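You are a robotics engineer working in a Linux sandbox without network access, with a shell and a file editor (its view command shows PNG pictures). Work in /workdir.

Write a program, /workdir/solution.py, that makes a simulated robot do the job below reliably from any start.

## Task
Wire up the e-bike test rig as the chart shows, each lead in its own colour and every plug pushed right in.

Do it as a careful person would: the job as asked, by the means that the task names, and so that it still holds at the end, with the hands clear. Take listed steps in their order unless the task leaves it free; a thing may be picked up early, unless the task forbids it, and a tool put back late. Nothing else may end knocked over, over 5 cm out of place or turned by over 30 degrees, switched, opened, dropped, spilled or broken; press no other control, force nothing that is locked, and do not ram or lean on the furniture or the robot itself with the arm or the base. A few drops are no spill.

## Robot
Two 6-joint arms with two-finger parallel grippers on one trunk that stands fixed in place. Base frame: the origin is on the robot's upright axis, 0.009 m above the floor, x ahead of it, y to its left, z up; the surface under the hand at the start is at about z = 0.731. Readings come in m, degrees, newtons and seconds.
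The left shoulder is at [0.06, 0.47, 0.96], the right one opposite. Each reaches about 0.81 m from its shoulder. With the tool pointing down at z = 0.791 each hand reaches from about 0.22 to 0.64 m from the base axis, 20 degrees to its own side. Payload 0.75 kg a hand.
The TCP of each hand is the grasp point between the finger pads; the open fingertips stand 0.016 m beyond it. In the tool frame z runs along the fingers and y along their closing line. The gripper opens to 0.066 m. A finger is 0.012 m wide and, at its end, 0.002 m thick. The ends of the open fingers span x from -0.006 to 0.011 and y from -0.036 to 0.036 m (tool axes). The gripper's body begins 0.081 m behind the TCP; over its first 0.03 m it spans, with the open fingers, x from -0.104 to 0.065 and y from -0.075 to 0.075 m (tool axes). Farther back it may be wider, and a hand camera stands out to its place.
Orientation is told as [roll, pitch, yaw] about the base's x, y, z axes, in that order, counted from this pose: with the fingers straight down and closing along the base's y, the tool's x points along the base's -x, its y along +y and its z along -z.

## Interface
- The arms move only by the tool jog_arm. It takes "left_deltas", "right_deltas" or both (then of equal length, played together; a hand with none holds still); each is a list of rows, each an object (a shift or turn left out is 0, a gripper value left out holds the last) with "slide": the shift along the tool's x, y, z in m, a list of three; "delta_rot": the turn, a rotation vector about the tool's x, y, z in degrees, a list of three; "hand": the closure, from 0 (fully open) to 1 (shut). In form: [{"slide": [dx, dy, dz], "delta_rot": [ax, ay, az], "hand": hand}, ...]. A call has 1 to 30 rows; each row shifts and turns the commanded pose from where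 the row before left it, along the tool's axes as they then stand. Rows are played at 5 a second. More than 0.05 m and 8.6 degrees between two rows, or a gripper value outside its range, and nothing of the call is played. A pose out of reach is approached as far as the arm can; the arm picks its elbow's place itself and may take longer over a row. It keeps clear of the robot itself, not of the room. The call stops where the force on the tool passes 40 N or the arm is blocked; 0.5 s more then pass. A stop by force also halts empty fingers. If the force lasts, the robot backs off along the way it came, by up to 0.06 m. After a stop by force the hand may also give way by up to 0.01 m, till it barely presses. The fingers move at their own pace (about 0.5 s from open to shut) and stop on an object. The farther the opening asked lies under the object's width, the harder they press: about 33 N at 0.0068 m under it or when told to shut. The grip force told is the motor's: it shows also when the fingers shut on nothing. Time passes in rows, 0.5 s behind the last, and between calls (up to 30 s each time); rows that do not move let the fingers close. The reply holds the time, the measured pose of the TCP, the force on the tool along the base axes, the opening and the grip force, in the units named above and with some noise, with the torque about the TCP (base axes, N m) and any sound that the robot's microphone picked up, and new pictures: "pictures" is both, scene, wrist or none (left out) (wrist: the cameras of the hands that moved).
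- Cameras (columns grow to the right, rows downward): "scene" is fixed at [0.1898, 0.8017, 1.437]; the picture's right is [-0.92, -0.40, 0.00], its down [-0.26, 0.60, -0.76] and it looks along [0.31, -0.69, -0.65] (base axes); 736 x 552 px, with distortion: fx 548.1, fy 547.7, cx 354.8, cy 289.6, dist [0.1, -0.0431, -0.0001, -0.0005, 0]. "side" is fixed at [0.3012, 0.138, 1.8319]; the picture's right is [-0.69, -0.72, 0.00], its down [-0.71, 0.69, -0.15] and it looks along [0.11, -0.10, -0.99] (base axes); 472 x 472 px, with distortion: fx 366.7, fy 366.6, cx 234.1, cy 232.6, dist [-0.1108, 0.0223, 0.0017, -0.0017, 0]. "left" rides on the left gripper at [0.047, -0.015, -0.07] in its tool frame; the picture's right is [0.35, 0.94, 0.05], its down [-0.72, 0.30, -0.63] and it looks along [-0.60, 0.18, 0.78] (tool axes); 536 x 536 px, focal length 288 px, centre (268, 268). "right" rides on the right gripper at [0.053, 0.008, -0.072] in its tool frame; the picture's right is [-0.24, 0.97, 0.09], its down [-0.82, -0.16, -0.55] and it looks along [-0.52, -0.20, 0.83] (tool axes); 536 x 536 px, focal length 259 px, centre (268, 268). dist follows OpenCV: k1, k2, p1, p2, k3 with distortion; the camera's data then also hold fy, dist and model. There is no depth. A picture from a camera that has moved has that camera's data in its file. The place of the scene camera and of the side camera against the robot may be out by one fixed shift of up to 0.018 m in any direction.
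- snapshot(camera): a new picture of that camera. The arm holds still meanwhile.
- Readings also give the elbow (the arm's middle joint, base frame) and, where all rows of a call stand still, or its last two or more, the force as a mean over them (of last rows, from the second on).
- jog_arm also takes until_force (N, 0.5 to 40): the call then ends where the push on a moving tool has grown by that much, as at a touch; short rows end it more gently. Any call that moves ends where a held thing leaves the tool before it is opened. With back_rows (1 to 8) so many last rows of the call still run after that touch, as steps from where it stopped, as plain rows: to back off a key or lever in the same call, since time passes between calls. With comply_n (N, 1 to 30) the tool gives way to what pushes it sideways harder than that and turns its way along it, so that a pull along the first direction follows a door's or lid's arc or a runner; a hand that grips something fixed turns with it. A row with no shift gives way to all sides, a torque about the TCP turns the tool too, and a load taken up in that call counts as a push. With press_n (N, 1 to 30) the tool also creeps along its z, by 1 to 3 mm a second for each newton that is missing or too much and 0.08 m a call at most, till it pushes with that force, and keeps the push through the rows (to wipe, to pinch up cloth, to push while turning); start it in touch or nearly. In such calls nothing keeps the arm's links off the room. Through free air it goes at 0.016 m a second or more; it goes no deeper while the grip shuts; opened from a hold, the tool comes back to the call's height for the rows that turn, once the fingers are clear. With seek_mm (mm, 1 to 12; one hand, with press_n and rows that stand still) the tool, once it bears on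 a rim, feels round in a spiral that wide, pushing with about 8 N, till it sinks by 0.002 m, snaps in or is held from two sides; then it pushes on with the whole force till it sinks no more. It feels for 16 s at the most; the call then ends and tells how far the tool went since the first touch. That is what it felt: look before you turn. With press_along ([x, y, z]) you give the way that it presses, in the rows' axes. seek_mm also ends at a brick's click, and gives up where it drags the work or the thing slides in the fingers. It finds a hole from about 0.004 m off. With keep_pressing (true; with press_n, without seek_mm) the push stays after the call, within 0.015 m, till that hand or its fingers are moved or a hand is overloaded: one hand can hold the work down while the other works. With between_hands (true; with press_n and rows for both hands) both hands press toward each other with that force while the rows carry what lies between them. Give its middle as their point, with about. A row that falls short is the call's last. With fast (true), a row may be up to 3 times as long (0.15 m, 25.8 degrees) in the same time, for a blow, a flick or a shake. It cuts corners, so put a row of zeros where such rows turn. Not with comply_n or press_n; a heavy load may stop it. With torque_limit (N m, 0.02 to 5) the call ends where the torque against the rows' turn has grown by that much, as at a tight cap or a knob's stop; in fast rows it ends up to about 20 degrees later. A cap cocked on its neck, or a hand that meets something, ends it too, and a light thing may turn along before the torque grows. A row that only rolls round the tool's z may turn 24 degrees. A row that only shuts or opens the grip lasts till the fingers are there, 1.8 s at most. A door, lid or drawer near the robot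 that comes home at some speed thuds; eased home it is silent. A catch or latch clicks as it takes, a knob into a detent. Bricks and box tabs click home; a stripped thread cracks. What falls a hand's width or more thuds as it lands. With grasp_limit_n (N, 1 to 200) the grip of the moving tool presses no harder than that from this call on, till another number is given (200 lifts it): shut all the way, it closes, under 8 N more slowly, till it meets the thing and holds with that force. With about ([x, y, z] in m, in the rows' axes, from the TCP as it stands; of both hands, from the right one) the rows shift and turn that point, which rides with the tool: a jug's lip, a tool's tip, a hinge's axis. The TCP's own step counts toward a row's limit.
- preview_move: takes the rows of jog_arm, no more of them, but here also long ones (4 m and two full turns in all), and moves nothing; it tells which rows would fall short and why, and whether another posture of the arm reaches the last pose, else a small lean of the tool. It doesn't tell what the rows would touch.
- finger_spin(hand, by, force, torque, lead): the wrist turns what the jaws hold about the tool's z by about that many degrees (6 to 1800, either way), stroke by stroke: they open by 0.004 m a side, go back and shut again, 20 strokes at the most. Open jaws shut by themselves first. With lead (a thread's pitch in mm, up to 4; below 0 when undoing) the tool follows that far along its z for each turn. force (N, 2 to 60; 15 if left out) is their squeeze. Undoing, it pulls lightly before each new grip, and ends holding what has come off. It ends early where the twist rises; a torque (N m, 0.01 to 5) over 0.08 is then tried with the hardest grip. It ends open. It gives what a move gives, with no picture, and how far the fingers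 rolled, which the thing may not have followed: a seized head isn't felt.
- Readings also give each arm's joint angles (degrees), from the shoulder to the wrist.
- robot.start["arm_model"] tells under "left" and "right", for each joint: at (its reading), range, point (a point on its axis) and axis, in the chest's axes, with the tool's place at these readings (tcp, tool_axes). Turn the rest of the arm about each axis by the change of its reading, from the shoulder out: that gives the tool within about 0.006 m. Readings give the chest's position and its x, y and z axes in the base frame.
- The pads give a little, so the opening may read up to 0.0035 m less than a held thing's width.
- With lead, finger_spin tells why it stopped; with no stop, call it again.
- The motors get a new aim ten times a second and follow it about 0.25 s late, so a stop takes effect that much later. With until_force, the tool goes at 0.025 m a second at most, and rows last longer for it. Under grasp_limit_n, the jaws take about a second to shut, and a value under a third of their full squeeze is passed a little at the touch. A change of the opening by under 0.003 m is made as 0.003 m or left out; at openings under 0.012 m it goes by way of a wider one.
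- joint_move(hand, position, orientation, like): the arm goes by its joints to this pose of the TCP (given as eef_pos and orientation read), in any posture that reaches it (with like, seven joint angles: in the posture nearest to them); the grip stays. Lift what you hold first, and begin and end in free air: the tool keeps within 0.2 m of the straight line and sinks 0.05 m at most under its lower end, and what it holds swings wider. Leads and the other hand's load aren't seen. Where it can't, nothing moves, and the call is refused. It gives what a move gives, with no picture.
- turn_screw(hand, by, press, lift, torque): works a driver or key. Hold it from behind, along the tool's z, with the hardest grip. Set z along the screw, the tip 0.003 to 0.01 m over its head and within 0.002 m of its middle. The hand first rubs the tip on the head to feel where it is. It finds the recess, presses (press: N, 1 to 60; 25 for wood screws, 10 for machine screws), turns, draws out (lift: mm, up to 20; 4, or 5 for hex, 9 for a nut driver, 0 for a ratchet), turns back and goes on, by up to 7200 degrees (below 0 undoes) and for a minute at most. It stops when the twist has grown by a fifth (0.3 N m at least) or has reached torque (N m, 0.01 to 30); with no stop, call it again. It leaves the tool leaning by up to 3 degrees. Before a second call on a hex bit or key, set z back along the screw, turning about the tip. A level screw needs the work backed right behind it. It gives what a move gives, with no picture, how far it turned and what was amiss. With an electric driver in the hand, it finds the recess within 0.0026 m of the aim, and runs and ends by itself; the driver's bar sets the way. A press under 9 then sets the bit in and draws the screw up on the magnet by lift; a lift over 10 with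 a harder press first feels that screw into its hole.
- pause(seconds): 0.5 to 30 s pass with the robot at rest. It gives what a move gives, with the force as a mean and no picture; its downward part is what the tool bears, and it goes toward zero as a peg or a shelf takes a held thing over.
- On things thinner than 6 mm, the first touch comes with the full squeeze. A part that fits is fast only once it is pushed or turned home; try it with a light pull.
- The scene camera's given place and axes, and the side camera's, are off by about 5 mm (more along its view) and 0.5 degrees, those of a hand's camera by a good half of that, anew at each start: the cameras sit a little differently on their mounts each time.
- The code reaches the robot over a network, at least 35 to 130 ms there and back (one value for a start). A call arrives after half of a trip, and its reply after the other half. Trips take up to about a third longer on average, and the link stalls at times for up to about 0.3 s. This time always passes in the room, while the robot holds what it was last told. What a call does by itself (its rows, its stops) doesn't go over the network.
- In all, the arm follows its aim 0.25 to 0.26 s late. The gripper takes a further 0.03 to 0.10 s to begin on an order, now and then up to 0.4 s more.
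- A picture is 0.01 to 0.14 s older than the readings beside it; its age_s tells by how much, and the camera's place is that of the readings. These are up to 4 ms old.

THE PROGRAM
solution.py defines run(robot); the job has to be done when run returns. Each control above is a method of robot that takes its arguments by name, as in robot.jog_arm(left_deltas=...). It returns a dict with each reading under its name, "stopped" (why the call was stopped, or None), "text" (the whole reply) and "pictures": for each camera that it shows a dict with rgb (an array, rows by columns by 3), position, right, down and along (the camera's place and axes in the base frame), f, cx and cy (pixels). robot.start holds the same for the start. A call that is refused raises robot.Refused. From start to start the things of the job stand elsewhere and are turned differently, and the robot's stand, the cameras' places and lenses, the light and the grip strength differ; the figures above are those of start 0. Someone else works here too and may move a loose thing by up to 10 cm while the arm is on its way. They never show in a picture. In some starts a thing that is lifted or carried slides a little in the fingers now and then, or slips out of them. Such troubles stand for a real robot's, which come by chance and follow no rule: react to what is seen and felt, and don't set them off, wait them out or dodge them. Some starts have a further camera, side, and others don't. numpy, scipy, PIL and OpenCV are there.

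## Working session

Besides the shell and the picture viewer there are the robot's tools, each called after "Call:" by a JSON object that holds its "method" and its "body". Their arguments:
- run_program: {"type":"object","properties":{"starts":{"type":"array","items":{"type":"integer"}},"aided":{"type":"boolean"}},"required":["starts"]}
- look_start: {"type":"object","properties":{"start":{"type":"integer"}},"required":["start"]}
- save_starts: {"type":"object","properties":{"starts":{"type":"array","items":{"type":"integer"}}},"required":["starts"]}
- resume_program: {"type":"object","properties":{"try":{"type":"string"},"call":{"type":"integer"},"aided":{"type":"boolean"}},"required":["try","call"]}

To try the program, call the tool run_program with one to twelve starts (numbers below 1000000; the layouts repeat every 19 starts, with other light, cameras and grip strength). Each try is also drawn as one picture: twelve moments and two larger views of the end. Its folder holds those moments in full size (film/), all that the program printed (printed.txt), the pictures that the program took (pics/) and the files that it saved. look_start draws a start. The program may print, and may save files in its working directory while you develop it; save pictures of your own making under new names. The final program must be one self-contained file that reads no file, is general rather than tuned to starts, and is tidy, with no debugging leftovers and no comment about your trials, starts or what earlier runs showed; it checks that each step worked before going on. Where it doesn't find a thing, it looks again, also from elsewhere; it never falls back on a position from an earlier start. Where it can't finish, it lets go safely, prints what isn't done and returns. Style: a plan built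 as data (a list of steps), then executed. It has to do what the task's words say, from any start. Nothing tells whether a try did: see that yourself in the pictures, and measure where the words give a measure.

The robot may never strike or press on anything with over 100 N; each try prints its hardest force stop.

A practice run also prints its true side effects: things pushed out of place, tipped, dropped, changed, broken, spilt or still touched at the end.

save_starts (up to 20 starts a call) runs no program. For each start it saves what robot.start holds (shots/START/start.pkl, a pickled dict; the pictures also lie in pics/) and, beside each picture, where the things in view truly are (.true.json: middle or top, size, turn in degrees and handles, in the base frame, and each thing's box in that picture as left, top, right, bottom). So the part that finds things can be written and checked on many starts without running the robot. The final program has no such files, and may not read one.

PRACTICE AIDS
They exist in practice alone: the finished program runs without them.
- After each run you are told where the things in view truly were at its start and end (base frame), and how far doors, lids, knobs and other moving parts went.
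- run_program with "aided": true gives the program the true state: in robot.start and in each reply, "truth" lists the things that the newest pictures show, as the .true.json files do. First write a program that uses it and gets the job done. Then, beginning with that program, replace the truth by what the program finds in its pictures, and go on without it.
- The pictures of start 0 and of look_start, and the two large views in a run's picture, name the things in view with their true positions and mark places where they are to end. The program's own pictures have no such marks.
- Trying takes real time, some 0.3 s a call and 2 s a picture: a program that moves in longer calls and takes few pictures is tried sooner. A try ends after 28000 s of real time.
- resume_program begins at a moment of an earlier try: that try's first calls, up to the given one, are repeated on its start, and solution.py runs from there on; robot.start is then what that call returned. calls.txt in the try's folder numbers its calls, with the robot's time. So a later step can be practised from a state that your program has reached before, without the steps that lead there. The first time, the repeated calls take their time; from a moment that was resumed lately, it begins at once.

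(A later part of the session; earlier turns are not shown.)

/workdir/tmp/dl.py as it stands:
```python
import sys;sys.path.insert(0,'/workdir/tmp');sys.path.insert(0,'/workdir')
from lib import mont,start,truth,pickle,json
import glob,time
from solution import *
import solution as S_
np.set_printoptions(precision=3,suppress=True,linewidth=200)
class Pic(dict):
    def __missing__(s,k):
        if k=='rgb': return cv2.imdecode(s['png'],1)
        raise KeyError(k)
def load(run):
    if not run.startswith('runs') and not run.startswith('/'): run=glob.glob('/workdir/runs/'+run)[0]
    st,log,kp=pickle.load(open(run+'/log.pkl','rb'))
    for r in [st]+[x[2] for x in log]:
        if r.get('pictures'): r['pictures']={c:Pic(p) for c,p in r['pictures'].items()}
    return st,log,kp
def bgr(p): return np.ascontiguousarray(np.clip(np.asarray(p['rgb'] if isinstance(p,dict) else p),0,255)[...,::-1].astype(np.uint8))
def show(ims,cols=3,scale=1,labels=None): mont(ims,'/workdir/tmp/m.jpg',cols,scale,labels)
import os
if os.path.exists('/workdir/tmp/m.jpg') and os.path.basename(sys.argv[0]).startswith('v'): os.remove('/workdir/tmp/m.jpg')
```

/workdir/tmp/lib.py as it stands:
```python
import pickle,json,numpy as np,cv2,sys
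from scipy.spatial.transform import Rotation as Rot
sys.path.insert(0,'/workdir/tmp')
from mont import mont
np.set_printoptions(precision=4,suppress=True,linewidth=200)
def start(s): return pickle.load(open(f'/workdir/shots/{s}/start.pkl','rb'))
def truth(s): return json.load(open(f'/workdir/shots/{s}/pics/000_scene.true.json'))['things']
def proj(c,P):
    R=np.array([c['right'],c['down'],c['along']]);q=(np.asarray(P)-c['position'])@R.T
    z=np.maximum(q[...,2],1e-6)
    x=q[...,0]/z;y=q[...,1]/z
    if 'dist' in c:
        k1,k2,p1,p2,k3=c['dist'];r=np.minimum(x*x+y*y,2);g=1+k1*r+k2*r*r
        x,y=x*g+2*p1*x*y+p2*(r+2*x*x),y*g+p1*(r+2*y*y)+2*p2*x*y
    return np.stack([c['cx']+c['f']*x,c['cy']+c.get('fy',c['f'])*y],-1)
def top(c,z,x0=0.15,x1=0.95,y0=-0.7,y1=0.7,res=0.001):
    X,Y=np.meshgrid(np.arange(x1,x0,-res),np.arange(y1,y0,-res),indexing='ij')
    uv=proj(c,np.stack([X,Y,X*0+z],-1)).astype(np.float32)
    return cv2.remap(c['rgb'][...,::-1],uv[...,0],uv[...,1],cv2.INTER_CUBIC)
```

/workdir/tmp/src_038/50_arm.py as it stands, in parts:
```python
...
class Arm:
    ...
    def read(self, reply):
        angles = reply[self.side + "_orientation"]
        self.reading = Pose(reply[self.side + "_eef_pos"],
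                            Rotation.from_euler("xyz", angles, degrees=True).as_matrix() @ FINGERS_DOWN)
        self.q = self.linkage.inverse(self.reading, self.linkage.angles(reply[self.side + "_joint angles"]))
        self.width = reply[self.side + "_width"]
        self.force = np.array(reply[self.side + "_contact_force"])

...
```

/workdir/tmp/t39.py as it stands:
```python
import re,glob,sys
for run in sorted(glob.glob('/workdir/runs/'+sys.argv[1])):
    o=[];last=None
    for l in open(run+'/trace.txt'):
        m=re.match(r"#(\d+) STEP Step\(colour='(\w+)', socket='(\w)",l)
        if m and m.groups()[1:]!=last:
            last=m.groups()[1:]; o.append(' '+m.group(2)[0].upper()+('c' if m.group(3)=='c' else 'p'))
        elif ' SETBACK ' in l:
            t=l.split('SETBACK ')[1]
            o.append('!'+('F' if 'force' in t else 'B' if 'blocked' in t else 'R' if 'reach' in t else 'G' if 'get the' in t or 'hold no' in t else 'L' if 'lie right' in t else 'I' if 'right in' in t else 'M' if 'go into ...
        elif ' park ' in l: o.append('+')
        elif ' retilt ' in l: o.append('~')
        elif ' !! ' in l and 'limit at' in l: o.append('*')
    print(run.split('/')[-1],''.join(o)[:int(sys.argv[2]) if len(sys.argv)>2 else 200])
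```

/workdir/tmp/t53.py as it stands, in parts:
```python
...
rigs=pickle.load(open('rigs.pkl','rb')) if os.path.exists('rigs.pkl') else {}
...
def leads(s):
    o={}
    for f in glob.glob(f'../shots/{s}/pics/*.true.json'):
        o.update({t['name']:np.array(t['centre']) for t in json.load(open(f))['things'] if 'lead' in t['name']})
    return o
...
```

Call:
{"method": "run_program", "body": {"starts": [1013,1022,1009,1015,1017,1024,1025,1018,1038,1040,1032,1028]}}

```text
start 1013: the program ran to its end; ended at 1001 s after 667 calls; force stops 0; side effects: none; picture: runs/040_start1013/film.png
truly, at the start (base frame, m): yellow lead middle [0.449, -0.006, 0.735]; yellow plug middle [0.467, 0.115, 0.737], turned 160.0 degrees; yellow plug middle [0.511, 0.104, 0.737], turned -18.0 degrees; red lead middle [0.314, -0.175, 0.733]; red plug middle [0.315, -0.3, 0.737], turned 12.0 degrees; red plug middle [0.362, -0.291, 0.737], turned -170.0 degrees; purple lead middle [0.479, -0.055, 0.733]; purple plug middle [0.495, -0.18, 0.737], turned 20.0 degrees; purple plug middle [0.541, -0.162, 0.737], turned -166.0 degrees; green lead middle [0.361, 0.275, 0.733]; green plug middle [0.307, 0.382, 0.737], turned -156.0 degrees; green plug middle [0.35, 0.402, 0.737], turned 26.0 degrees; orange lead middle [0.428, 0.173, 0.734]; orange plug middle [0.398, 0.295, 0.737], turned 3.0 degrees; orange plug middle [0.446, 0.295, 0.737], turned -124.0 degrees; blue lead middle [0.445, 0.303, 0.733]
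truly, at the end (base frame, m): yellow lead middle [0.488, 0.281, 0.749]; yellow plug middle [0.559, 0.194, 0.764], turned -82.0 degrees; yellow plug middle [0.557, 0.279, 0.764], turned 89.0 degrees; red lead middle [0.473, 0.304, 0.756]; red plug middle [0.553, 0.449, 0.765], turned -92.0 degrees; red plug middle [0.559, 0.154, 0.764], turned 91.0 degrees; purple lead middle [0.472, -0.031, 0.747]; purple plug middle [0.56, 0.114, 0.764], turned -88.0 degrees; purple plug middle [0.566, -0.176, 0.764], turned 144.0 degrees; green lead middle [0.484, 0.215, 0.756]; green plug middle [0.561, 0.074, 0.764], turned -96.0 degrees; green plug middle [0.555, 0.364, 0.764], turned 94.0 degrees; orange lead middle [0.498, -0.115, 0.747]; orange plug middle [0.568, -0.261, 0.764], turned 90.0 degrees; orange plug middle [0.562, 0.034, 0.764], turned -85.0 degrees; blue lead middle [0.492, -0.095, 0.752]
12 of 12 plugs are right in.
real 1259 cpu 56 pics 123

start 1022: the program ran to its end; ended at 4808 s after 2542 calls; force stops 7, the hardest at 48 N; side effects: rig orange lead a on the floor; rig orange lead b on the floor; picture: runs/040_start1022/film.png
truly, at the start (base frame, m): yellow lead middle [0.485, -0.037, 0.739]; yellow plug middle [0.453, 0.084, 0.743], turned -177.0 degrees; yellow plug middle [0.501, 0.087, 0.743], turned -177.0 degrees; red lead middle [0.291, -0.238, 0.734]; red plug middle [0.346, -0.351, 0.742], turned -145.0 degrees; red plug middle [0.383, -0.32, 0.742], turned -140.0 degrees; purple lead middle [0.434, -0.23, 0.739]; purple plug middle [0.485, -0.345, 0.743], turned 36.0 degrees; purple plug middle [0.524, -0.317, 0.743], turned -145.0 degrees; green lead middle [0.287, 0.231, 0.739]; green plug middle [0.246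, 0.349, 0.743], turned 10.0 degrees; green plug middle [0.293, 0.356, 0.743], turned 8.0 degrees; orange lead middle [0.308, -0.09, 0.739]; orange plug middle [0.304, 0.034, 0.743], turned 176.0 degrees; orange plug middle [0.343, 0.028, 0.743], turned 164.0 degrees; blue lead middle [0.439, 0.176, 0.739]
truly, at the end (base frame, m): yellow lead middle [0.422, 0.169, 0.75]; yellow plug middle [0.533, 0.13, 0.77], turned 96.0 degrees; yellow plug middle [0.523, 0.213, 0.77], turned 16.0 degrees; red lead middle [0.429, 0.228, 0.758]; red plug middle [0.503, 0.382, 0.77], turned -81.0 degrees; red plug middle [0.537, 0.09, 0.769], turned -85.0 degrees; purple lead middle [0.47, -0.1, 0.767]; purple plug middle [0.544, 0.05, 0.769], turned -80.0 degrees; purple plug middle [0.579, -0.237, 0.77], turned -163.0 degrees; green lead middle [0.454, 0.144, 0.764]; green plug middle [0.548, 0.011, 0.77], turned -86.0 degrees; green plug middle [0.513, 0.297, 0.77], turned -30.0 degrees; orange lead middle [0.315, -0.005, 0.001]; orange plug middle [0.34, -0.134, 0.003], turned -155.0 degrees; orange plug middle [0.356, -0.105, 0.003], turned -5.0 degrees; blue lead middle [0.459, -0.085, 0.761]
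Not done: red lead to controller 2 (not seen right in).
Not done: orange lead to controller 5 (the fingers did not get the lead).
Not done: orange lead to THROTTLE (the fingers did not get the lead).
9 of 12 plugs are right in.
real 4822 cpu 593 pics 1131

start 1009: the program ran to its end; ended at 934 s after 641 calls; force stops 0; side effects: none; picture: runs/040_start1009/film.png
truly, at the start (base frame, m): yellow lead middle [0.388, 0.015, 0.735]; yellow plug middle [0.459, 0.119, 0.738], turned -55.0 degrees; yellow plug middle [0.492, 0.084, 0.737], turned -47.0 degrees; red lead middle [0.375, -0.072, 0.734]; red plug middle [0.286, -0.157, 0.737], turned -37.0 degrees; red plug middle [0.321, -0.187, 0.737], turned -35.0 degrees; purple lead middle [0.437, -0.167, 0.734]; purple plug middle [0.373, -0.274, 0.737], turned -19.0 degrees; purple plug middle [0.418, -0.29, 0.737], turned 160.0 degrees; green lead middle [0.373, 0.372, 0.734]; green plug middle [0.345, 0.494, 0.737], turned 4.0 degrees; green plug middle [0.393, 0.495, 0.737], turned 2.0 degrees; orange lead middle [0.454, 0.156, 0.734]; orange plug middle [0.446, 0.281, 0.737], turned -21.0 degrees; orange plug middle [0.494, 0.275, 0.737], turned 173.0 degrees; blue lead middle [0.437, 0.289, 0.74]
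truly, at the end (base frame, m): yellow lead middle [0.55, 0.215, 0.769]; yellow plug middle [0.537, 0.171, 0.765], turned 84.0 degrees; yellow plug middle [0.547, 0.255, 0.765], turned 83.0 degrees; red lead middle [0.5, 0.288, 0.754]; red plug middle [0.532, 0.131, 0.765], turned 82.0 degrees; red plug middle [0.566, 0.424, 0.765], turned 84.0 degrees; purple lead middle [0.416, -0.043, 0.747]; purple plug middle [0.494, -0.197, 0.765], turned -63.0 degrees; purple plug middle [0.528, 0.091, 0.766], turned -8.0 degrees; green lead middle [0.445, 0.206, 0.748]; green plug middle [0.556, 0.339, 0.764], turned 75.0 degrees; green plug middle [0.523, 0.051, 0.765], turned 69.0 degrees; orange lead middle [0.435, -0.127, 0.749]; orange plug middle [0.485, -0.281, 0.765], turned -89.0 degrees; orange plug middle [0.519, 0.011, 0.765], turned -94.0 degrees; blue lead middle [0.443, -0.087, 0.751]
12 of 12 plugs are right in.
real 1269 cpu 55 pics 120

start 1015: the program ran to its end; ended at 1001 s after 606 calls; force stops 0; side effects: none; picture: runs/040_start1015/film.png
truly, at the start (base frame, m): yellow lead middle [0.579, -0.212, 0.751]; yellow plug middle [0.523, -0.119, 0.753], turned -144.0 degrees; yellow plug middle [0.558, -0.086, 0.753], turned -138.0 degrees; red lead middle [0.383, -0.421, 0.749]; red plug middle [0.397, -0.545, 0.753], turned -163.0 degrees; red plug middle [0.443, -0.531, 0.753], turned -163.0 degrees; purple lead middle [0.583, -0.295, 0.749]; purple plug middle [0.576, -0.419, 0.753], turned 9.0 degrees; purple plug middle [0.624, -0.412, 0.753], turned -172.0 degrees; green lead middle [0.38, -0.009, 0.749]; green plug middle [0.359, 0.114, 0.753], turned 0.0 degrees; green plug middle [0.407, 0.113, 0.753],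 turned -1.0 degrees; orange lead middle [0.463, -0.306, 0.749]; orange plug middle [0.373, -0.22, 0.753], turned 36.0 degrees; orange plug middle [0.412, -0.192, 0.753], turned -145.0 degrees; blue lead middle [0.564, 0.098, 0.749]
truly, at the end (base frame, m): yellow lead middle [0.488, -0.037, 0.774]; yellow plug middle [0.603, -0.053, 0.78], turned 81.0 degrees; yellow plug middle [0.595, 0.032, 0.78], turned 96.0 degrees; red lead middle [0.501, 0.046, 0.778]; red plug middle [0.578, 0.201, 0.781], turned -86.0 degrees; red plug middle [0.608, -0.093, 0.78], turned -85.0 degrees; purple lead middle [0.533, -0.287, 0.76]; purple plug middle [0.642, -0.421, 0.78], turned 96.0 degrees; purple plug middle [0.612, -0.133, 0.78], turned 102.0 degrees; green lead middle [0.505, -0.037, 0.782]; green plug middle [0.587, 0.116, 0.78], turned -81.0 degrees; green plug middle [0.616, -0.172, 0.781], turned 179.0 degrees; orange lead middle [0.561, -0.368, 0.762]; orange plug middle [0.651, -0.506, 0.781], turned 97.0 degrees; orange plug middle [0.621, -0.212, 0.781], turned -156.0 degrees; blue lead middle [0.539, -0.343, 0.764]
12 of 12 plugs are right in.
real 1204 cpu 64 pics 137

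start 1017: the program ran to its end; ended at 791 s after 561 calls; force stops 1, the hardest at 40 N; side effects: none; picture: runs/040_start1017/film.png
truly, at the start (base frame, m): yellow lead middle [0.467, 0.065, 0.746]; yellow plug middle [0.46, 0.187, 0.747], turned -6.0 degrees; yellow plug middle [0.507, 0.186, 0.747], turned -8.0 degrees; red lead middle [0.405, -0.065, 0.746]; red plug middle [0.347, -0.183, 0.747], turned 159.0 degrees; red plug middle [0.392, -0.181, 0.747], turned -56.0 degrees; purple lead middle [0.457, -0.119, 0.743]; purple plug middle [0.47, -0.245, 0.747], turned 15.0 degrees; purple plug middle [0.513, -0.227, 0.747], turned 16.0 degrees; green lead middle [0.315, 0.298, 0.743]; green plug middle [0.285, 0.403, 0.747], turned -167.0 degrees; green plug middle [0.331, 0.414, 0.747], turned 13.0 degrees; orange lead middle [0.37, 0.095, 0.743]; orange plug middle [0.324, 0.211, 0.747], turned 36.0 degrees; orange plug middle [0.371, 0.22, 0.747], turned -170.0 degrees; blue lead middle [0.397, 0.282, 0.743]
truly, at the end (base frame, m): yellow lead middle [0.411, 0.229, 0.754]; yellow plug middle [0.524, 0.207, 0.775], turned -86.0 degrees; yellow plug middle [0.518, 0.291, 0.775], turned -91.0 degrees; red lead middle [0.423, 0.306, 0.76]; red plug middle [0.527, 0.167, 0.775], turned -92.0 degrees; red plug middle [0.505, 0.461, 0.775], turned -76.0 degrees; purple lead middle [0.445, -0.026, 0.761]; purple plug middle [0.552, -0.162, 0.775], turned -65.0 degrees; purple plug middle [0.53, 0.127, 0.776], turned -19.0 degrees; green lead middle [0.432, 0.21, 0.758]; green plug middle [0.533, 0.087, 0.775], turned -87.0 degrees; green plug middle [0.511, 0.376, 0.775], turned -66.0 degrees; orange lead middle [0.49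, -0.103, 0.767]; orange plug middle [0.536, 0.047, 0.775], turned -79.0 degrees; orange plug middle [0.559, -0.247, 0.775], turned 95.0 degrees; blue lead middle [0.43, -0.045, 0.754]
12 of 12 plugs are right in.
real 1041 cpu 45 pics 101

start 1024: the program ran to its end; ended at 876 s after 600 calls; force stops 0; side effects: none; picture: runs/040_start1024/film.png
truly, at the start (base frame, m): yellow lead middle [0.482, -0.102, 0.735]; yellow plug middle [0.408, -0.008, 0.739], turned 36.0 degrees; yellow plug middle [0.447, 0.019, 0.739], turned -145.0 degrees; red lead middle [0.274, -0.201, 0.735]; red plug middle [0.31, -0.32, 0.739], turned -153.0 degrees; red plug middle [0.352, -0.298, 0.739], turned -153.0 degrees; purple lead middle [0.425, -0.257, 0.735]; purple plug middle [0.48, -0.378, 0.739], turned 30.0 degrees; purple plug middle [0.509, -0.336, 0.739], turned 30.0 degrees; green lead middle [0.264, 0.143, 0.735]; green plug middle [0.241, 0.265, 0.739], turned 179.0 degrees; green plug middle [0.289, 0.266, 0.739], turned 179.0 degrees; orange lead middle [0.341, -0.073, 0.735]; orange plug middle [0.262, 0.014, 0.739], turned 27.0 degrees; orange plug middle [0.297, 0.052, 0.739], turned 172.0 degrees; blue lead middle [0.44, 0.261, 0.735]
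truly, at the end (base frame, m): yellow lead middle [0.38, 0.14, 0.759]; yellow plug middle [0.497, 0.105, 0.766], turned 94.0 degrees; yellow plug middle [0.489, 0.189, 0.766], turned 96.0 degrees; red lead middle [0.397, 0.205, 0.756]; red plug middle [0.473, 0.358, 0.766], turned -83.0 degrees; red plug middle [0.501, 0.065, 0.767], turned -83.0 degrees; purple lead middle [0.424, -0.129, 0.749]; purple plug middle [0.533, -0.263, 0.766], turned 137.0 degrees; purple plug middle [0.505, 0.025, 0.766], turned -84.0 degrees; green lead middle [0.422, 0.122, 0.763]; green plug middle [0.509, -0.015, 0.767], turned -91.0 degrees; green plug middle [0.481, 0.273, 0.766], turned -4.0 degrees; orange lead middle [0.436, -0.212, 0.761]; orange plug middle [0.541, -0.348, 0.767], turned -83.0 degrees; orange plug middle [0.513, -0.055, 0.767], turned 151.0 degrees; blue lead middle [0.405, -0.155, 0.751]
12 of 12 plugs are right in.
real 1166 cpu 52 pics 113

start 1025: the program ran to its end; ended at 2758 s after 1464 calls; force stops 0; side effects: none; picture: runs/040_start1025/film.png
truly, at the start (base frame, m): yellow lead middle [0.361, 0.085, 0.742]; yellow plug middle [0.395, 0.203, 0.743], turned 151.0 degrees; yellow plug middle [0.438, 0.181, 0.743], turned 152.0 degrees; red lead middle [0.35, -0.053, 0.74]; red plug middle [0.293, -0.164, 0.743], turned -16.0 degrees; red plug middle [0.339, -0.178, 0.743], turned 163.0 degrees; purple lead middle [0.381, -0.166, 0.74]; purple plug middle [0.357, -0.292, 0.743], turned 12.0 degrees; purple plug middle [0.404, -0.282, 0.743], turned -168.0 degrees; green lead middle [0.407, 0.278, 0.74]; green plug middle [0.423, 0.387, 0.743], turned -176.0 degrees; green plug middle [0.47, 0.39, 0.743], turned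 4.0 degrees; orange lead middle [0.27, -0.049, 0.74]; orange plug middle [0.273, 0.076, 0.743], turned -12.0 degrees; orange plug middle [0.32, 0.065, 0.743], turned 164.0 degrees; blue lead middle [0.36, 0.344, 0.74]
truly, at the end (base frame, m): yellow lead middle [0.41, 0.246, 0.747]; yellow plug middle [0.525, 0.287, 0.77], turned -82.0 degrees; yellow plug middle [0.525, 0.202, 0.77], turned 36.0 degrees; red lead middle [0.43, 0.313, 0.754]; red plug middle [0.526, 0.163, 0.771], turned 88.0 degrees; red plug middle [0.524, 0.457, 0.771], turned -91.0 degrees; purple lead middle [0.434, -0.021, 0.763]; purple plug middle [0.525, 0.122, 0.771], turned -92.0 degrees; purple plug middle [0.528, -0.168, 0.771], turned -97.0 degrees; green lead middle [0.454, 0.224, 0.756]; green plug middle [0.526, 0.083, 0.771], turned 73.0 degrees; green plug middle [0.524, 0.371, 0.771], turned 79.0 degrees; orange lead middle [0.32, 0.027, 0.731]; orange plug middle [0.21, 0.028, 0.585], turned -60.0 degrees; orange plug middle [0.526, 0.042, 0.771], turned -36.0 degrees; blue lead middle [0.471, -0.09, 0.755]
Not done: orange lead to THROTTLE (the fingers did not get the lead).
11 of 12 plugs are right in.
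real 2736 cpu 311 pics 573

start 1018: the program ran to its end; ended at 924 s after 615 calls; force stops 0; side effects: none; picture: runs/040_start1018/film.png
truly, at the start (base frame, m): yellow lead middle [0.446, -0.104, 0.746]; yellow plug middle [0.378, -0.002, 0.75], turned 27.0 degrees; yellow plug middle [0.421, 0.019, 0.75], turned -154.0 degrees; red lead middle [0.321, -0.195, 0.747]; red plug middle [0.275, -0.31, 0.75], turned 169.0 degrees; red plug middle [0.321, -0.32, 0.75], turned 169.0 degrees; purple lead middle [0.377, -0.297, 0.746]; purple plug middle [0.32, -0.408, 0.75], turned -16.0 degrees; purple plug middle [0.366, -0.421, 0.75], turned 163.0 degrees; green lead middle [0.24, 0.178, 0.746]; green plug middle [0.269, 0.299, 0.75], turned -24.0 degrees; green plug middle [0.313, 0.28, 0.75], turned -24.0 degrees; orange lead middle [0.346, -0.05, 0.747]; orange plug middle [0.309, 0.068, 0.75], turned -175.0 degrees; orange plug middle [0.357, 0.076, 0.75], turned -175.0 degrees; blue lead middle [0.438, 0.202, 0.746]
truly, at the end (base frame, m): yellow lead middle [0.372, 0.1, 0.757]; yellow plug middle [0.491, 0.14, 0.777], turned -50.0 degrees; yellow plug middle [0.49, 0.055, 0.777], turned 88.0 degrees; red lead middle [0.402, 0.166, 0.765]; red plug middle [0.494, 0.31, 0.777], turned -90.0 degrees; red plug middle [0.49, 0.016, 0.777], turned -95.0 degrees; purple lead middle [0.396, -0.165, 0.765]; purple plug middle [0.489, -0.025, 0.777], turned -91.0 degrees; purple plug middle [0.485, -0.314, 0.777], turned -124.0 degrees; green lead middle [0.416, 0.08, 0.77]; green plug middle [0.489, -0.065, 0.777], turned -93.0 degrees; green plug middle [0.493, 0.225, 0.777], turned -113.0 degrees; orange lead middle [0.437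, -0.25, 0.769]; orange plug middle [0.488, -0.105, 0.777], turned 89.0 degrees; orange plug middle [0.484, -0.399, 0.777], turned 83.0 degrees; blue lead middle [0.385, -0.142, 0.76]
12 of 12 plugs are right in.
real 1227 cpu 55 pics 110

start 1038: the program ran to its end; ended at 71 s after 31 calls; force stops 0; side effects: none; picture: runs/040_start1038/film.png
truly, at the start (base frame, m): yellow lead middle [0.473, 0.423, 0.754]; yellow plug middle [0.395, 0.522, 0.755], turned -147.0 degrees; yellow plug middle [0.437, 0.54, 0.755], turned -150.0 degrees; red lead middle [0.481, 0.259, 0.754]; red plug middle [0.549, 0.149, 0.755], turned 42.0 degrees; red plug middle [0.577, 0.187, 0.756], turned 33.0 degrees; purple lead middle [0.451, 0.337, 0.754]; purple plug middle [0.568, 0.285, 0.756], turned 69.0 degrees; purple plug middle [0.572, 0.335, 0.756], turned 32.0 degrees; green lead middle [0.141, 0.621, 0.752]; green plug middle [0.042, 0.697, 0.756], turned 43.0 degrees; green plug middle [0.078, 0.729, 0.756], turned 42.0 degrees; orange lead middle [0.476, 0.315, 0.753]; orange plug middle [0.372, 0.397, 0.756], turned -96.0 degrees; orange plug middle [0.434, 0.429, 0.756], turned 37.0 degrees; blue lead middle [0.216, 0.663, 0.752]
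truly, at the end (base frame, m): yellow lead middle [0.473, 0.423, 0.754]; yellow plug middle [0.395, 0.522, 0.755], turned -147.0 degrees; yellow plug middle [0.437, 0.54, 0.755], turned -150.0 degrees; red lead middle [0.481, 0.259, 0.754]; red plug middle [0.549, 0.149, 0.755], turned 42.0 degrees; red plug middle [0.577, 0.187, 0.756], turned 33.0 degrees; purple lead middle [0.451, 0.337, 0.754]; purple plug middle [0.568, 0.285, 0.756], turned 69.0 degrees; purple plug middle [0.572, 0.335, 0.756], turned 32.0 degrees; green lead middle [0.141, 0.621, 0.752]; green plug middle [0.042, 0.697, 0.756], turned 43.0 degrees; green plug middle [0.078, 0.729, 0.756], turned 42.0 degrees; orange lead middle [0.476, 0.315, 0.753]; orange plug middle [0.372, 0.397, 0.756], turned -96.0 degrees; orange plug middle [0.434, 0.429, 0.756], turned 37.0 degrees; blue lead middle [0.216, 0.663, 0.752]
Nothing is wired: the rig was not found.
real 87 cpu 26 pics 16

start 1040: the program ran to its end; ended at 904 s after 618 calls; force stops 0; side effects: none; picture: runs/040_start1040/film.png
truly, at the start (base frame, m): yellow lead middle [0.363, -0.177, 0.746]; yellow plug middle [0.381, -0.054, 0.745], turned -179.0 degrees; yellow plug middle [0.436, -0.073, 0.744], turned 159.0 degrees; red lead middle [0.347, -0.191, 0.744]; red plug middle [0.282, -0.298, 0.744], turned 163.0 degrees; red plug middle [0.337, -0.317, 0.745], turned 168.0 degrees; purple lead middle [0.373, -0.247, 0.743]; purple plug middle [0.4, -0.373, 0.744], turned -157.0 degrees; purple plug middle [0.461, -0.337, 0.744], turned -149.0 degrees; green lead middle [0.289, 0.236, 0.741]; green plug middle [0.262, 0.358, 0.744], turned 3.0 degrees; green plug middle [0.31, 0.359, 0.744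], turned 2.0 degrees; orange lead middle [0.345, -0.064, 0.742]; orange plug middle [0.345, 0.061, 0.744], turned 169.0 degrees; orange plug middle [0.392, 0.051, 0.744], turned 169.0 degrees; blue lead middle [0.467, 0.224, 0.741]
truly, at the end (base frame, m): yellow lead middle [0.389, 0.115, 0.755]; yellow plug middle [0.509, 0.161, 0.772], turned -90.0 degrees; yellow plug middle [0.509, 0.076, 0.772], turned 90.0 degrees; red lead middle [0.414, 0.184, 0.759]; red plug middle [0.509, 0.331, 0.772], turned 87.0 degrees; red plug middle [0.509, 0.036, 0.772], turned 89.0 degrees; purple lead middle [0.414, -0.149, 0.756]; purple plug middle [0.509, -0.004, 0.772], turned -85.0 degrees; purple plug middle [0.509, -0.294, 0.772], turned -85.0 degrees; green lead middle [0.436, 0.094, 0.765]; green plug middle [0.509, 0.246, 0.772], turned -8.0 degrees; green plug middle [0.509, -0.044, 0.772], turned 90.0 degrees; orange lead middle [0.439, -0.232, 0.764]; orange plug middle [0.509, -0.379, 0.772], turned 137.0 degrees; orange plug middle [0.509, -0.085, 0.772], turned -120.0 degrees; blue lead middle [0.425, -0.112, 0.752]
12 of 12 plugs are right in.
real 1364 cpu 49 pics 107

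start 1032: the program ran to its end; ended at 884 s after 613 calls; force stops 0; side effects: none; picture: runs/040_start1032/film.png
truly, at the start (base frame, m): yellow lead middle [0.449, -0.006, 0.749]; yellow plug middle [0.467, 0.115, 0.751], turned 160.0 degrees; yellow plug middle [0.511, 0.104, 0.751], turned -18.0 degrees; red lead middle [0.314, -0.175, 0.747]; red plug middle [0.315, -0.3, 0.751], turned 12.0 degrees; red plug middle [0.362, -0.291, 0.751], turned -170.0 degrees; purple lead middle [0.479, -0.055, 0.747]; purple plug middle [0.495, -0.18, 0.751], turned 20.0 degrees; purple plug middle [0.541, -0.162, 0.751], turned -166.0 degrees; green lead middle [0.361, 0.275, 0.747]; green plug middle [0.307, 0.382, 0.751], turned -156.0 degrees; green plug middle [0.35, 0.402, 0.751], turned 26.0 degrees; orange lead middle [0.428, 0.173, 0.748]; orange plug middle [0.397, 0.295, 0.751], turned 3.0 degrees; orange plug middle [0.446, 0.295, 0.751], turned -124.0 degrees; blue lead middle [0.445, 0.303, 0.747]
truly, at the end (base frame, m): yellow lead middle [0.446, 0.245, 0.76]; yellow plug middle [0.559, 0.194, 0.779], turned -86.0 degrees; yellow plug middle [0.557, 0.279, 0.778], turned 19.0 degrees; red lead middle [0.474, 0.298, 0.772]; red plug middle [0.559, 0.154, 0.779], turned -84.0 degrees; red plug middle [0.553, 0.449, 0.779], turned -95.0 degrees; purple lead middle [0.472, -0.028, 0.761]; purple plug middle [0.56, 0.114, 0.778], turned -86.0 degrees; purple plug middle [0.566, -0.175, 0.778], turned 126.0 degrees; green lead middle [0.484, 0.216, 0.769]; green plug middle [0.561, 0.074, 0.778], turned -22.0 degrees; green plug middle [0.555, 0.364, 0.779], turned -57.0 degrees; orange lead middle [0.498, -0.115, 0.762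]; orange plug middle [0.568, -0.26, 0.779], turned -123.0 degrees; orange plug middle [0.562, 0.034, 0.779], turned -86.0 degrees; blue lead middle [0.449, -0.052, 0.765]
12 of 12 plugs are right in.
real 1129 cpu 49 pics 113

start 1028: the program ran to its end; ended at 879 s after 621 calls; force stops 1, the hardest at 40 N; side effects: none; picture: runs/040_start1028/film.png
truly, at the start (base frame, m): yellow lead middle [0.388, 0.015, 0.739]; yellow plug middle [0.459, 0.119, 0.742], turned -55.0 degrees; yellow plug middle [0.492, 0.084, 0.742], turned -47.0 degrees; red lead middle [0.375, -0.072, 0.739]; red plug middle [0.286, -0.157, 0.742], turned -37.0 degrees; red plug middle [0.321, -0.187, 0.742], turned -35.0 degrees; purple lead middle [0.437, -0.167, 0.738]; purple plug middle [0.373, -0.274, 0.742], turned -19.0 degrees; purple plug middle [0.418, -0.29, 0.742], turned 160.0 degrees; green lead middle [0.373, 0.372, 0.738]; green plug middle [0.345, 0.494, 0.742], turned 4.0 degrees; green plug middle [0.393, 0.495, 0.742], turned 2.0 degrees; orange lead middle [0.454, 0.156, 0.738]; orange plug middle [0.446, 0.281, 0.742], turned -21.0 degrees; orange plug middle [0.494, 0.275, 0.742], turned 173.0 degrees; blue lead middle [0.437, 0.289, 0.745]
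truly, at the end (base frame, m): yellow lead middle [0.43, 0.221, 0.76]; yellow plug middle [0.547, 0.255, 0.769], turned 10.0 degrees; yellow plug middle [0.537, 0.171, 0.769], turned -97.0 degrees; red lead middle [0.488, 0.289, 0.751]; red plug middle [0.566, 0.424, 0.769], turned -96.0 degrees; red plug middle [0.532, 0.131, 0.769], turned 80.0 degrees; purple lead middle [0.416, -0.042, 0.751]; purple plug middle [0.494, -0.197, 0.769], turned -85.0 degrees; purple plug middle [0.528, 0.091, 0.769], turned -97.0 degrees; green lead middle [0.45, 0.203, 0.757]; green plug middle [0.523, 0.052, 0.769], turned -97.0 degrees; green plug middle [0.556, 0.339, 0.769], turned 90.0 degrees; orange lead middle [0.414, -0.115, 0.755]; orange plug middle [0.518, 0.012, 0.769], turned -26.0 degrees; orange plug middle [0.485, -0.281, 0.769], turned 84.0 degrees; blue lead middle [0.48, -0.095, 0.764]
12 of 12 plugs are right in.
real 1177 cpu 47 pics 109
```

```bash
cd /workdir/tmp; cp -r ../src src_040; cat t53.py | head -30; python3 t39.py '040*' 260 | head -14; ls ../shots | wc -l; ls ../shots/1038/pics
```

```text
# stands: rig pose for each saved start (from runs of the same layout), worst socket reach
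import json,numpy as np,os,pickle,glob,collections
from scipy.spatial.transform import Rotation
np.set_printoptions(precision=2,suppress=True,linewidth=200)
rigs=pickle.load(open('rigs.pkl','rb')) if os.path.exists('rigs.pkl') else {}
for d in sorted(glob.glob('../runs/0*'),reverse=True):
    s=int(d.split('start')[1])
    if s in rigs or not os.path.exists(d+'/log.pkl') or d[8:11]<'013': continue
    kp=pickle.load(open(d+'/log.pkl','rb'))[2];ks=[k for k in kp if k[0]=='state']
    if ks:
        a=pickle.loads(kp[max(ks)])[0];rigs[s]=np.mean([np.r_[x['rig'][0],np.degrees(Rotation.from_matrix(x['rig'][1]).as_rotvec()[2])] for x in a.values()],0)
pickle.dump(rigs,open('rigs.pkl','wb'))
def leads(s):
    o={}
    for f in glob.glob(f'../shots/{s}/pics/*.true.json'):
        o.update({t['name']:np.array(t['centre']) for t in json.load(open(f))['things'] if 'lead' in t['name']})
    return o
S=sorted(map(int,os.listdir('../shots')));G=collections.defaultdict(list)
for s in S:
    ref=[r for r in rigs if r%19==s%19 and r in S]
    if not ref: G[s%19,None].append(s);continue
    a,b=leads(s),leads(ref[0]);d=np.array([a[k]-b[k] for k in a if k in b]);sh=np.median(d,0)
    G[s%19,tuple((rigs[ref[0]][[0,1,3]]+np.r_[sh[:2].round(2),0]).round(3))].append(s)
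Y=np.array([.02,.06,.1,.185,.27,.355]);Y=np.r_[Y,-Y];rows=[]
for (l,r),ss in G.items():
    if r is None: print(l,'?',ss);continue
    a=np.radians(r[2]);P=np.c_[r[0]-Y*np.sin(a),r[1]+Y*np.cos(a)]
    R=np.minimum(*[np.hypot(*(P-(.06,k*.47)).T) for k in(1,-1)]);rows.append((R.max(),l,np.array(r),Y[R.argmax()],ss))
for r in sorted(rows,key=lambda r:-r[0])[:24]: print(round(r[0],3),*r[1:])
print(len(rows),len(S),sum(len(r[4])==1 for r in rows))
040_start1009  Rc+ Rp Oc Op Bc Bp Yc!?333+ Yp Pp Pc Gp Gc
040_start1013  Oc Op Yc Yp Pp Pc~~!R300+!I355 Bc Bp Gp Gc Rc+ Rp
040_start1015  Yc~!I84 Yp Pp Pc Oc Op Bc+ Bp Gp Gc Rc Rp
040_start1017  Bc* Bp Oc Op+ Yc Yp Gp Gc Rc Rp Pp Pc
040_start1018  Bc+ Bp Oc Op Yc+ Yp Rc Rp Pp Pc Gp Gc
040_start1022  Bc+ Bp Yc+ Yp Pp Pc Rc Rp Oc!G470!G501*!F535!G570!G600!G633!G685 Op!G717!G749*!F783!G821!G852!R879!G904 Gp Gc Oc*!F1054!R1084!G1111!G1141!G1172*!F1210!W1243 Op!?1304!B1338!G1395*!F1432!W1466!G1500!G1538 Yc Oc!R1599!R1627!G1660!G1691!G1728!R1760!G1795 Op!G1832
040_start1024  Yc+ Yp Pp Pc Bc+ Bp Rc Rp Oc Op Gp Gc
040_start1025  Bc Bp+ Yc Yp Gp Gc Rc Rp Pp Pc Oc Op!G537!G568!G597!G628!G661!G693!G726!G766!G799!G832!G867!G899!G935!G969!G1009!G1043!G1075!G1109!G1143!G1175!W1206!G1248!G1282!G1315!W1349!G1383!G1417!G1454
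040_start1028  Bc Bp Rc+ Rp Oc Op Yc!L325* Yp~ Pp Pc Gp Gc
040_start1032  Oc Op Yc Yp Pp Pc Bc Bp Gp Gc Rc+ Rp
040_start1038 
040_start1040  Yc Yp Bc+ Bp Rc Rp Pp Pc Oc Op Gp Gc~~!R556+
122
000_left.json
000_left.png
000_left.true.json
000_right.json
000_right.png
000_right.true.json
000_scene.json
000_scene.png
000_scene.true.json
000_side.json
000_side.png
000_side.true.json
```

```bash
cd /workdir/tmp && cat > v62.py <<'E'
from dl import *
ims=[];lab=[]
for s in sys.argv[1:]:
  for f in sorted(glob.glob(f'/workdir/shots/{s}/pics/*.png')):
    im=cv2.imread(f);ims.append(cv2.resize(im,(480,int(480*im.shape[0]/im.shape[1]))));ims[-1]=cv2.copyMakeBorder(ims[-1],0,480-ims[-1].shape[0],0,0,0);lab.append(s+f.split('/')[-1])
show(ims,4,1,lab)
E
python3 v62.py 1038
```

```text
(no output)
```

View /workdir/tmp/m.jpg

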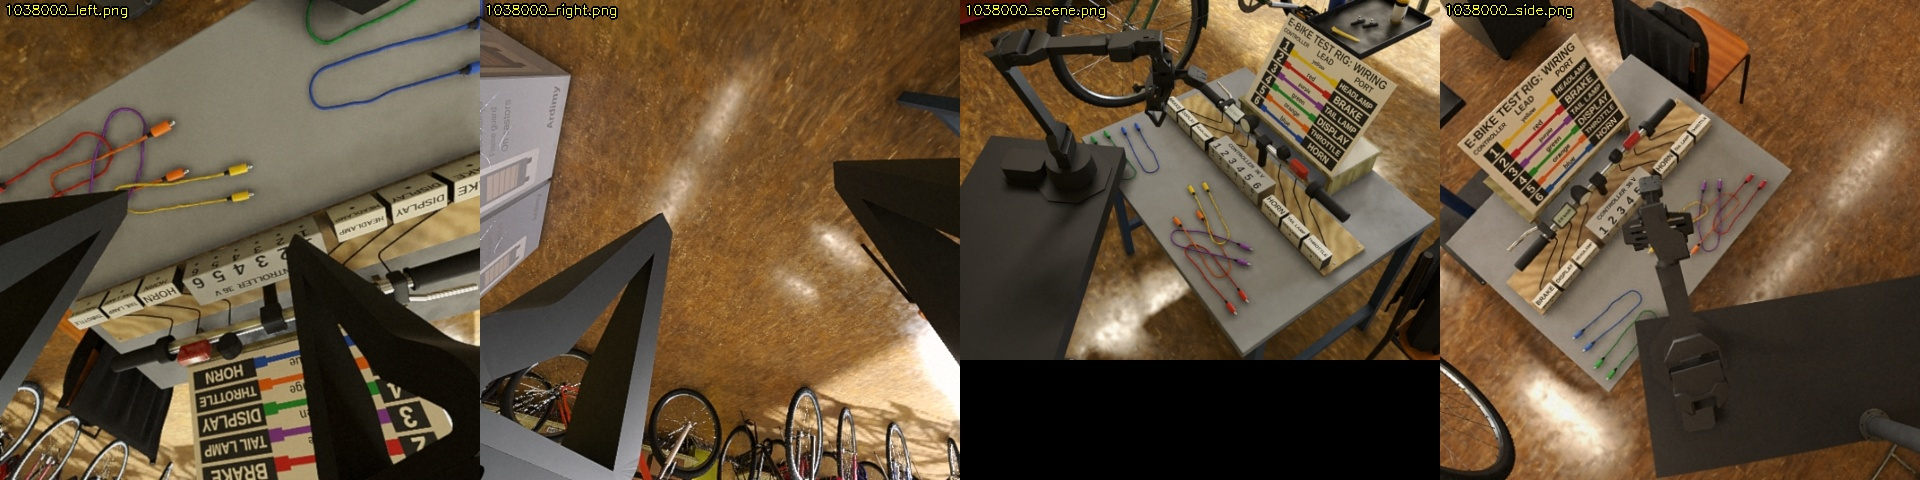

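```bash
cd /workdir/tmp && python3 - <<'E'
s=open('t53.py').read()
i=s.index("    a,b=leads(s)");j=s.index("Y=np.array")
s=s[:i]+'''    a,b=leads(s),leads(ref[0]);A,B=(np.array([x[k][0]+1j*x[k][1] for k in a if k in b]) for x in(a,b))
    r=np.sum((A-A.mean())*np.conj(B-B.mean()));r/=abs(r);g=rigs[ref[0]];p=A.mean()+r*(g[0]+1j*g[1]-B.mean())
    key=np.array([p.real,p.imag,g[3]+np.degrees(np.angle(r))]).round(3);ST[s]=key
    old=[k for k in G if k[0]==s%19 and k[1] and np.abs((np.array(k[1])-key)*(1,1,.01)).max()<.012]
    G[old[0] if old else (s%19,tuple(key))].append(s)
pickle.dump(ST,open('stands.pkl','wb'))
'''+s[j:]
s=s.replace("G=collections.defaultdict(list)","G=collections.defaultdict(list);ST={}").replace("key=lambda r:-r[0])[:24]","key=lambda r:-r[0]-(abs(r[2][2])>12))[:int((__import__('sys').argv+[16])[1])]")
open('t53.py','w').write(s)
E
python3 t53.py | cut -c1-150; cat ../src/30_rig.py
```

```text
0.712 12 [ 0.52  0.57 41.05] -0.355 [1000, 1038]
0.66 8 [  0.48  -0.6  -39.18] 0.355 [1034]
0.645 5 [ 0.45  0.64 43.91] -0.355 [1050]
0.625 14 [ 0.42  0.61 45.44] -0.355 [1059]
0.76 11 [ 0.66  0.36 -0.54] -0.355 [1037]
0.756 13 [ 0.65 -0.27 -2.  ] 0.27 [13, 146]
0.752 1 [0.63 0.24 7.45] -0.27 [20]
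0.746 16 [ 0.64 -0.27 -1.31] 0.27 [16]
0.735 0 [ 0.67  0.41 -1.63] -0.355 [38, 114, 152, 171, 1007]
0.729 9 [ 0.62 -0.3  -5.51] 0.27 [28, 1035]
0.718 14 [0.63 0.13 0.48] -0.1 [1002]
0.715 4 [ 0.63 -0.24  0.25] 0.27 [1030]
0.714 13 [ 0.67  0.43 -2.  ] -0.355 [32, 1001]
0.707 15 [ 0.64 -0.22  6.07] 0.185 [34]
0.701 10 [ 0.62 -0.24  3.54] 0.27 [10, 29]
0.696 6 [0.57 0.1  2.04] -0.1 [6, 25, 1013, 1032, 1051]
48 122 16


# ------------------------------------------------------------------- the rig

TABLE_Z = -0.035
CONTROLLER_Y = (2.5 - np.arange(6)) * 0.03992
BLOCK_Y = (0.3548, 0.2698, 0.1848, -0.1848, -0.2698, -0.3548)
CONTROLLER_TOP, BLOCK_TOP = 0.0344, 0.0284
SOCKET_DIAMETER = 0.0064
RIG_STEPS = ((0, 0.035), (0.06, 0.17), (0.19, 0.33))  # front and top of ports, handlebar and chart
PRINT_SHIFT = 0.00025 * Y
PORT_NAMES = ("BRAKE", "DISPLAY", "HEADLAMP", "HORN", "TAIL LAMP", "THROTTLE")


def aspect(text):
    """A text's advance width over its capital height."""
    pen = lettering(text)[1]
    return (pen[-1] - pen[0]) / 100


def controller_marks():
    marks = text_marks("CONTROLLER  36 V", PRINT_SHIFT + (0.0519, 0, CONTROLLER_TOP), X,
                       0.1703, 0.013, 2)
    for number, y in enumerate(CONTROLLER_Y, 1):
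        top, front = PRINT_SHIFT + (0.0168, y, CONTROLLER_TOP), PRINT_SHIFT + (0, y, 0.0218)
        marks += text_marks(str(number), top, X, 0.0202, 0.025, 1)
        marks += text_marks(str(number), front, Z, 0.015, 0.0185, 1)
    return marks


def socket_marks():
    return [disc_mark(y * Y, SOCKET_DIAMETER) for y in (*CONTROLLER_Y, *BLOCK_Y)]


def label_marks(name, y, letters):
    """A port's name as it would stand on the top and on the front of the block at y."""
    top, front = PRINT_SHIFT + (0.0181, y, BLOCK_TOP), PRINT_SHIFT + (0, y, 0.0189)
    wide = 0.0682
    narrow = min(wide, 0.012 * aspect(name))
    return (text_marks(name, top, X, wide, wide / aspect(name), letters)
            + text_marks(name, front, Z, narrow, narrow / aspect(name), letters))


def controller_front():
    """The controller's numbered sockets as one mark."""
    scale, width, height = 4000, 0.236, 0.042
    middle = 0.0135 * Z
    image = np.zeros((int(height * scale), int(width * scale)), np.float32)
    for mark in controller_marks() + socket_marks()[:6]:
        if mark.middle[0] == 0:
            corner = (middle - mark.middle + (mark.across + mark.down) / 2)[1:]
            left, top = np.round((corner + (width / 2, height / 2)) * scale).astype(int)
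            size = np.round(-(mark.across + mark.down)[1:] * scale).astype(int)
            piece = cv2.resize(mark.image - mark.image.max(), tuple(size.tolist()))
            image[top:top + size[1], left:left + size[0]] += piece
    return Mark(middle, -width * Y, -height * Z, cv2.GaussianBlur(image, (0, 0), 4))


def spot_rig(view):
    """The rig's pose in the base frame, in which the view is given, and how many marks agree."""
    front, camera, guesses = controller_front(), view.pose, []
    plain = view.grey
    paper = cv2.morphologyEx(plain, cv2.MORPH_CLOSE, np.ones((9, 9), np.uint8))
    view.grey = cv2.GaussianBlur((plain + 10) / (paper + 10), (0, 0), 0.8)
    for distance, yaw, roll in product(np.geomspace(0.2, 0.5, 14), (-8, 0, 8), (-3, 0, 3)):
        ahead = camera.p + distance * X - 0.2 * Z
        axes = turn(yaw * DEG * Z) @ turn(roll * DEG * X)
        match = find_mark(view, Mark(ahead, axes @ front.across, axes @ front.down, front.image), (230, 60))
        if match:
            ray = view.rays(match.pixel)
            spot = camera.p + ray * ((ahead - camera.p) @ axes[:, 0]) / (ray @ axes[:, 0])
            guesses.append((match.score, Pose(spot - front.middle, axes)))
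    view.grey, best = plain, (None, 0)
    for _, rig in sorted(guesses, key=lambda guess: -guess[0])[:8]:
        view.pose = rig.inv() @ camera
        agree, _ = register(view, controller_marks() + socket_marks(), view.pose,
                            np.diag([0.04, 0.04, 0.04, 0.07, 0.07, 0.15]) ** 2, (8, 8, 4, 2))
        if agree > best[1]:
            best = camera @ view.pose.inv(), agree
    view.pose = camera
    return best
```

Call:
{"method": "save_starts", "body": {"starts": [2000,2001,2002,2003,2004,2005,2006,2007,2008,2009,2010,2011,2012,2013,2014,2015,2016,2017,2018,2019]}}

```text
shots/2000: start.pkl, pics/000_scene.true.json, pics/000_right.true.json, pics/000_left.true.json, pics/000_side.true.json
shots/2001: start.pkl, pics/000_scene.true.json, pics/000_right.true.json, pics/000_left.true.json, pics/000_side.true.json
shots/2002: start.pkl, pics/000_scene.true.json, pics/000_right.true.json, pics/000_left.true.json, pics/000_side.true.json
shots/2003: start.pkl, pics/000_scene.true.json, pics/000_right.true.json, pics/000_left.true.json, pics/000_side.true.json
shots/2004: start.pkl, pics/000_scene.true.json, pics/000_right.true.json, pics/000_left.true.json, pics/000_side.true.json
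shots/2005: start.pkl, pics/000_scene.true.json, pics/000_right.true.json, pics/000_left.true.json, pics/000_side.true.json
shots/2006: start.pkl, pics/000_scene.true.json, pics/000_right.true.json, pics/000_left.true.json, pics/000_side.true.json
shots/2007: start.pkl, pics/000_scene.true.json, pics/000_right.true.json, pics/000_left.true.json, pics/000_side.true.json
shots/2008: start.pkl, pics/000_scene.true.json, pics/000_right.true.json, pics/000_left.true.json, pics/000_side.true.json
shots/2009: start.pkl, pics/000_scene.true.json, pics/000_right.true.json, pics/000_left.true.json, pics/000_side.true.json
shots/2010: start.pkl, pics/000_scene.true.json, pics/000_right.true.json, pics/000_left.true.json, pics/000_side.true.json
shots/2011: start.pkl, pics/000_scene.true.json, pics/000_right.true.json, pics/000_left.true.json, pics/000_side.true.json
shots/2012: start.pkl, pics/000_scene.true.json, pics/000_right.true.json, pics/000_left.true.json, pics/000_side.true.json
shots/2013: start.pkl, pics/000_scene.true.json, pics/000_right.true.json, pics/000_left.true.json, pics/000_side.true.json
shots/2014: start.pkl, pics/000_scene.true.json, pics/000_right.true.json, pics/000_left.true.json, pics/000_side.true.json
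shots/2015: start.pkl, pics/000_scene.true.json, pics/000_right.true.json, pics/000_left.true.json, pics/000_side.true.json
shots/2016: start.pkl, pics/000_scene.true.json, pics/000_right.true.json, pics/000_left.true.json, pics/000_side.true.json
shots/2017: start.pkl, pics/000_scene.true.json, pics/000_right.true.json, pics/000_left.true.json, pics/000_side.true.json
shots/2018: start.pkl, pics/000_scene.true.json, pics/000_right.true.json, pics/000_left.true.json, pics/000_side.true.json
shots/2019: start.pkl, pics/000_scene.true.json, pics/000_right.true.json, pics/000_left.true.json, pics/000_side.true.json
```

Call:
{"method": "save_starts", "body": {"starts": [100000,100001,100002,100003,100004,100005,100006,100007,100008,100009,100010,100011,100012,100013,100014,100015,100016,100017,100018]}}

```text
shots/100000: start.pkl, pics/000_scene.true.json, pics/000_right.true.json, pics/000_left.true.json, pics/000_side.true.json
shots/100001: start.pkl, pics/000_scene.true.json, pics/000_right.true.json, pics/000_left.true.json, pics/000_side.true.json
shots/100002: start.pkl, pics/000_scene.true.json, pics/000_right.true.json, pics/000_left.true.json, pics/000_side.true.json
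shots/100003: start.pkl, pics/000_scene.true.json, pics/000_right.true.json, pics/000_left.true.json, pics/000_side.true.json
shots/100004: start.pkl, pics/000_scene.true.json, pics/000_right.true.json, pics/000_left.true.json, pics/000_side.true.json
shots/100005: start.pkl, pics/000_scene.true.json, pics/000_right.true.json, pics/000_left.true.json, pics/000_side.true.json
shots/100006: start.pkl, pics/000_scene.true.json, pics/000_right.true.json, pics/000_left.true.json, pics/000_side.true.json
shots/100007: start.pkl, pics/000_scene.true.json, pics/000_right.true.json, pics/000_left.true.json, pics/000_side.true.json
shots/100008: start.pkl, pics/000_scene.true.json, pics/000_right.true.json, pics/000_left.true.json, pics/000_side.true.json
shots/100009: start.pkl, pics/000_scene.true.json, pics/000_right.true.json, pics/000_left.true.json, pics/000_side.true.json
shots/100010: start.pkl, pics/000_scene.true.json, pics/000_right.true.json, pics/000_left.true.json, pics/000_side.true.json
shots/100011: start.pkl, pics/000_scene.true.json, pics/000_right.true.json, pics/000_left.true.json, pics/000_side.true.json
shots/100012: start.pkl, pics/000_scene.true.json, pics/000_right.true.json, pics/000_left.true.json, pics/000_side.true.json
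shots/100013: start.pkl, pics/000_scene.true.json, pics/000_right.true.json, pics/000_left.true.json, pics/000_side.true.json
shots/100014: start.pkl, pics/000_scene.true.json, pics/000_right.true.json, pics/000_left.true.json, pics/000_side.true.json
shots/100015: start.pkl, pics/000_scene.true.json, pics/000_right.true.json, pics/000_left.true.json, pics/000_side.true.json
shots/100016: start.pkl, pics/000_scene.true.json, pics/000_right.true.json, pics/000_left.true.json, pics/000_side.true.json
shots/100017: start.pkl, pics/000_scene.true.json, pics/000_right.true.json, pics/000_left.true.json, pics/000_side.true.json
shots/100018: start.pkl, pics/000_scene.true.json, pics/000_right.true.json, pics/000_left.true.json, pics/000_side.true.json
```

Call:
{"method": "save_starts", "body": {"starts": [300,301,302,303,304,305,306,307,308,309,310,311,312,313,314,315,316,317,318]}}

```text
shots/300: start.pkl, pics/000_scene.true.json, pics/000_right.true.json, pics/000_left.true.json, pics/000_side.true.json
shots/301: start.pkl, pics/000_scene.true.json, pics/000_right.true.json, pics/000_left.true.json, pics/000_side.true.json
shots/302: start.pkl, pics/000_scene.true.json, pics/000_right.true.json, pics/000_left.true.json, pics/000_side.true.json
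shots/303: start.pkl, pics/000_scene.true.json, pics/000_right.true.json, pics/000_left.true.json, pics/000_side.true.json
shots/304: start.pkl, pics/000_scene.true.json, pics/000_right.true.json, pics/000_left.true.json, pics/000_side.true.json
shots/305: start.pkl, pics/000_scene.true.json, pics/000_right.true.json, pics/000_left.true.json, pics/000_side.true.json
shots/306: start.pkl, pics/000_scene.true.json, pics/000_right.true.json, pics/000_left.true.json, pics/000_side.true.json
shots/307: start.pkl, pics/000_scene.true.json, pics/000_right.true.json, pics/000_left.true.json, pics/000_side.true.json
shots/308: start.pkl, pics/000_scene.true.json, pics/000_right.true.json, pics/000_left.true.json, pics/000_side.true.json
shots/309: start.pkl, pics/000_scene.true.json, pics/000_right.true.json, pics/000_left.true.json, pics/000_side.true.json
shots/310: start.pkl, pics/000_scene.true.json, pics/000_right.true.json, pics/000_left.true.json, pics/000_side.true.json
shots/311: start.pkl, pics/000_scene.true.json, pics/000_right.true.json, pics/000_left.true.json, pics/000_side.true.json
shots/312: start.pkl, pics/000_scene.true.json, pics/000_right.true.json, pics/000_left.true.json, pics/000_side.true.json
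shots/313: start.pkl, pics/000_scene.true.json, pics/000_right.true.json, pics/000_left.true.json, pics/000_side.true.json
shots/314: start.pkl, pics/000_scene.true.json, pics/000_right.true.json, pics/000_left.true.json, pics/000_side.true.json
shots/315: start.pkl, pics/000_scene.true.json, pics/000_right.true.json, pics/000_left.true.json, pics/000_side.true.json
shots/316: start.pkl, pics/000_scene.true.json, pics/000_right.true.json, pics/000_left.true.json, pics/000_side.true.json
shots/317: start.pkl, pics/000_scene.true.json, pics/000_right.true.json, pics/000_left.true.json, pics/000_side.true.json
shots/318: start.pkl, pics/000_scene.true.json, pics/000_right.true.json, pics/000_left.true.json, pics/000_side.true.json
```

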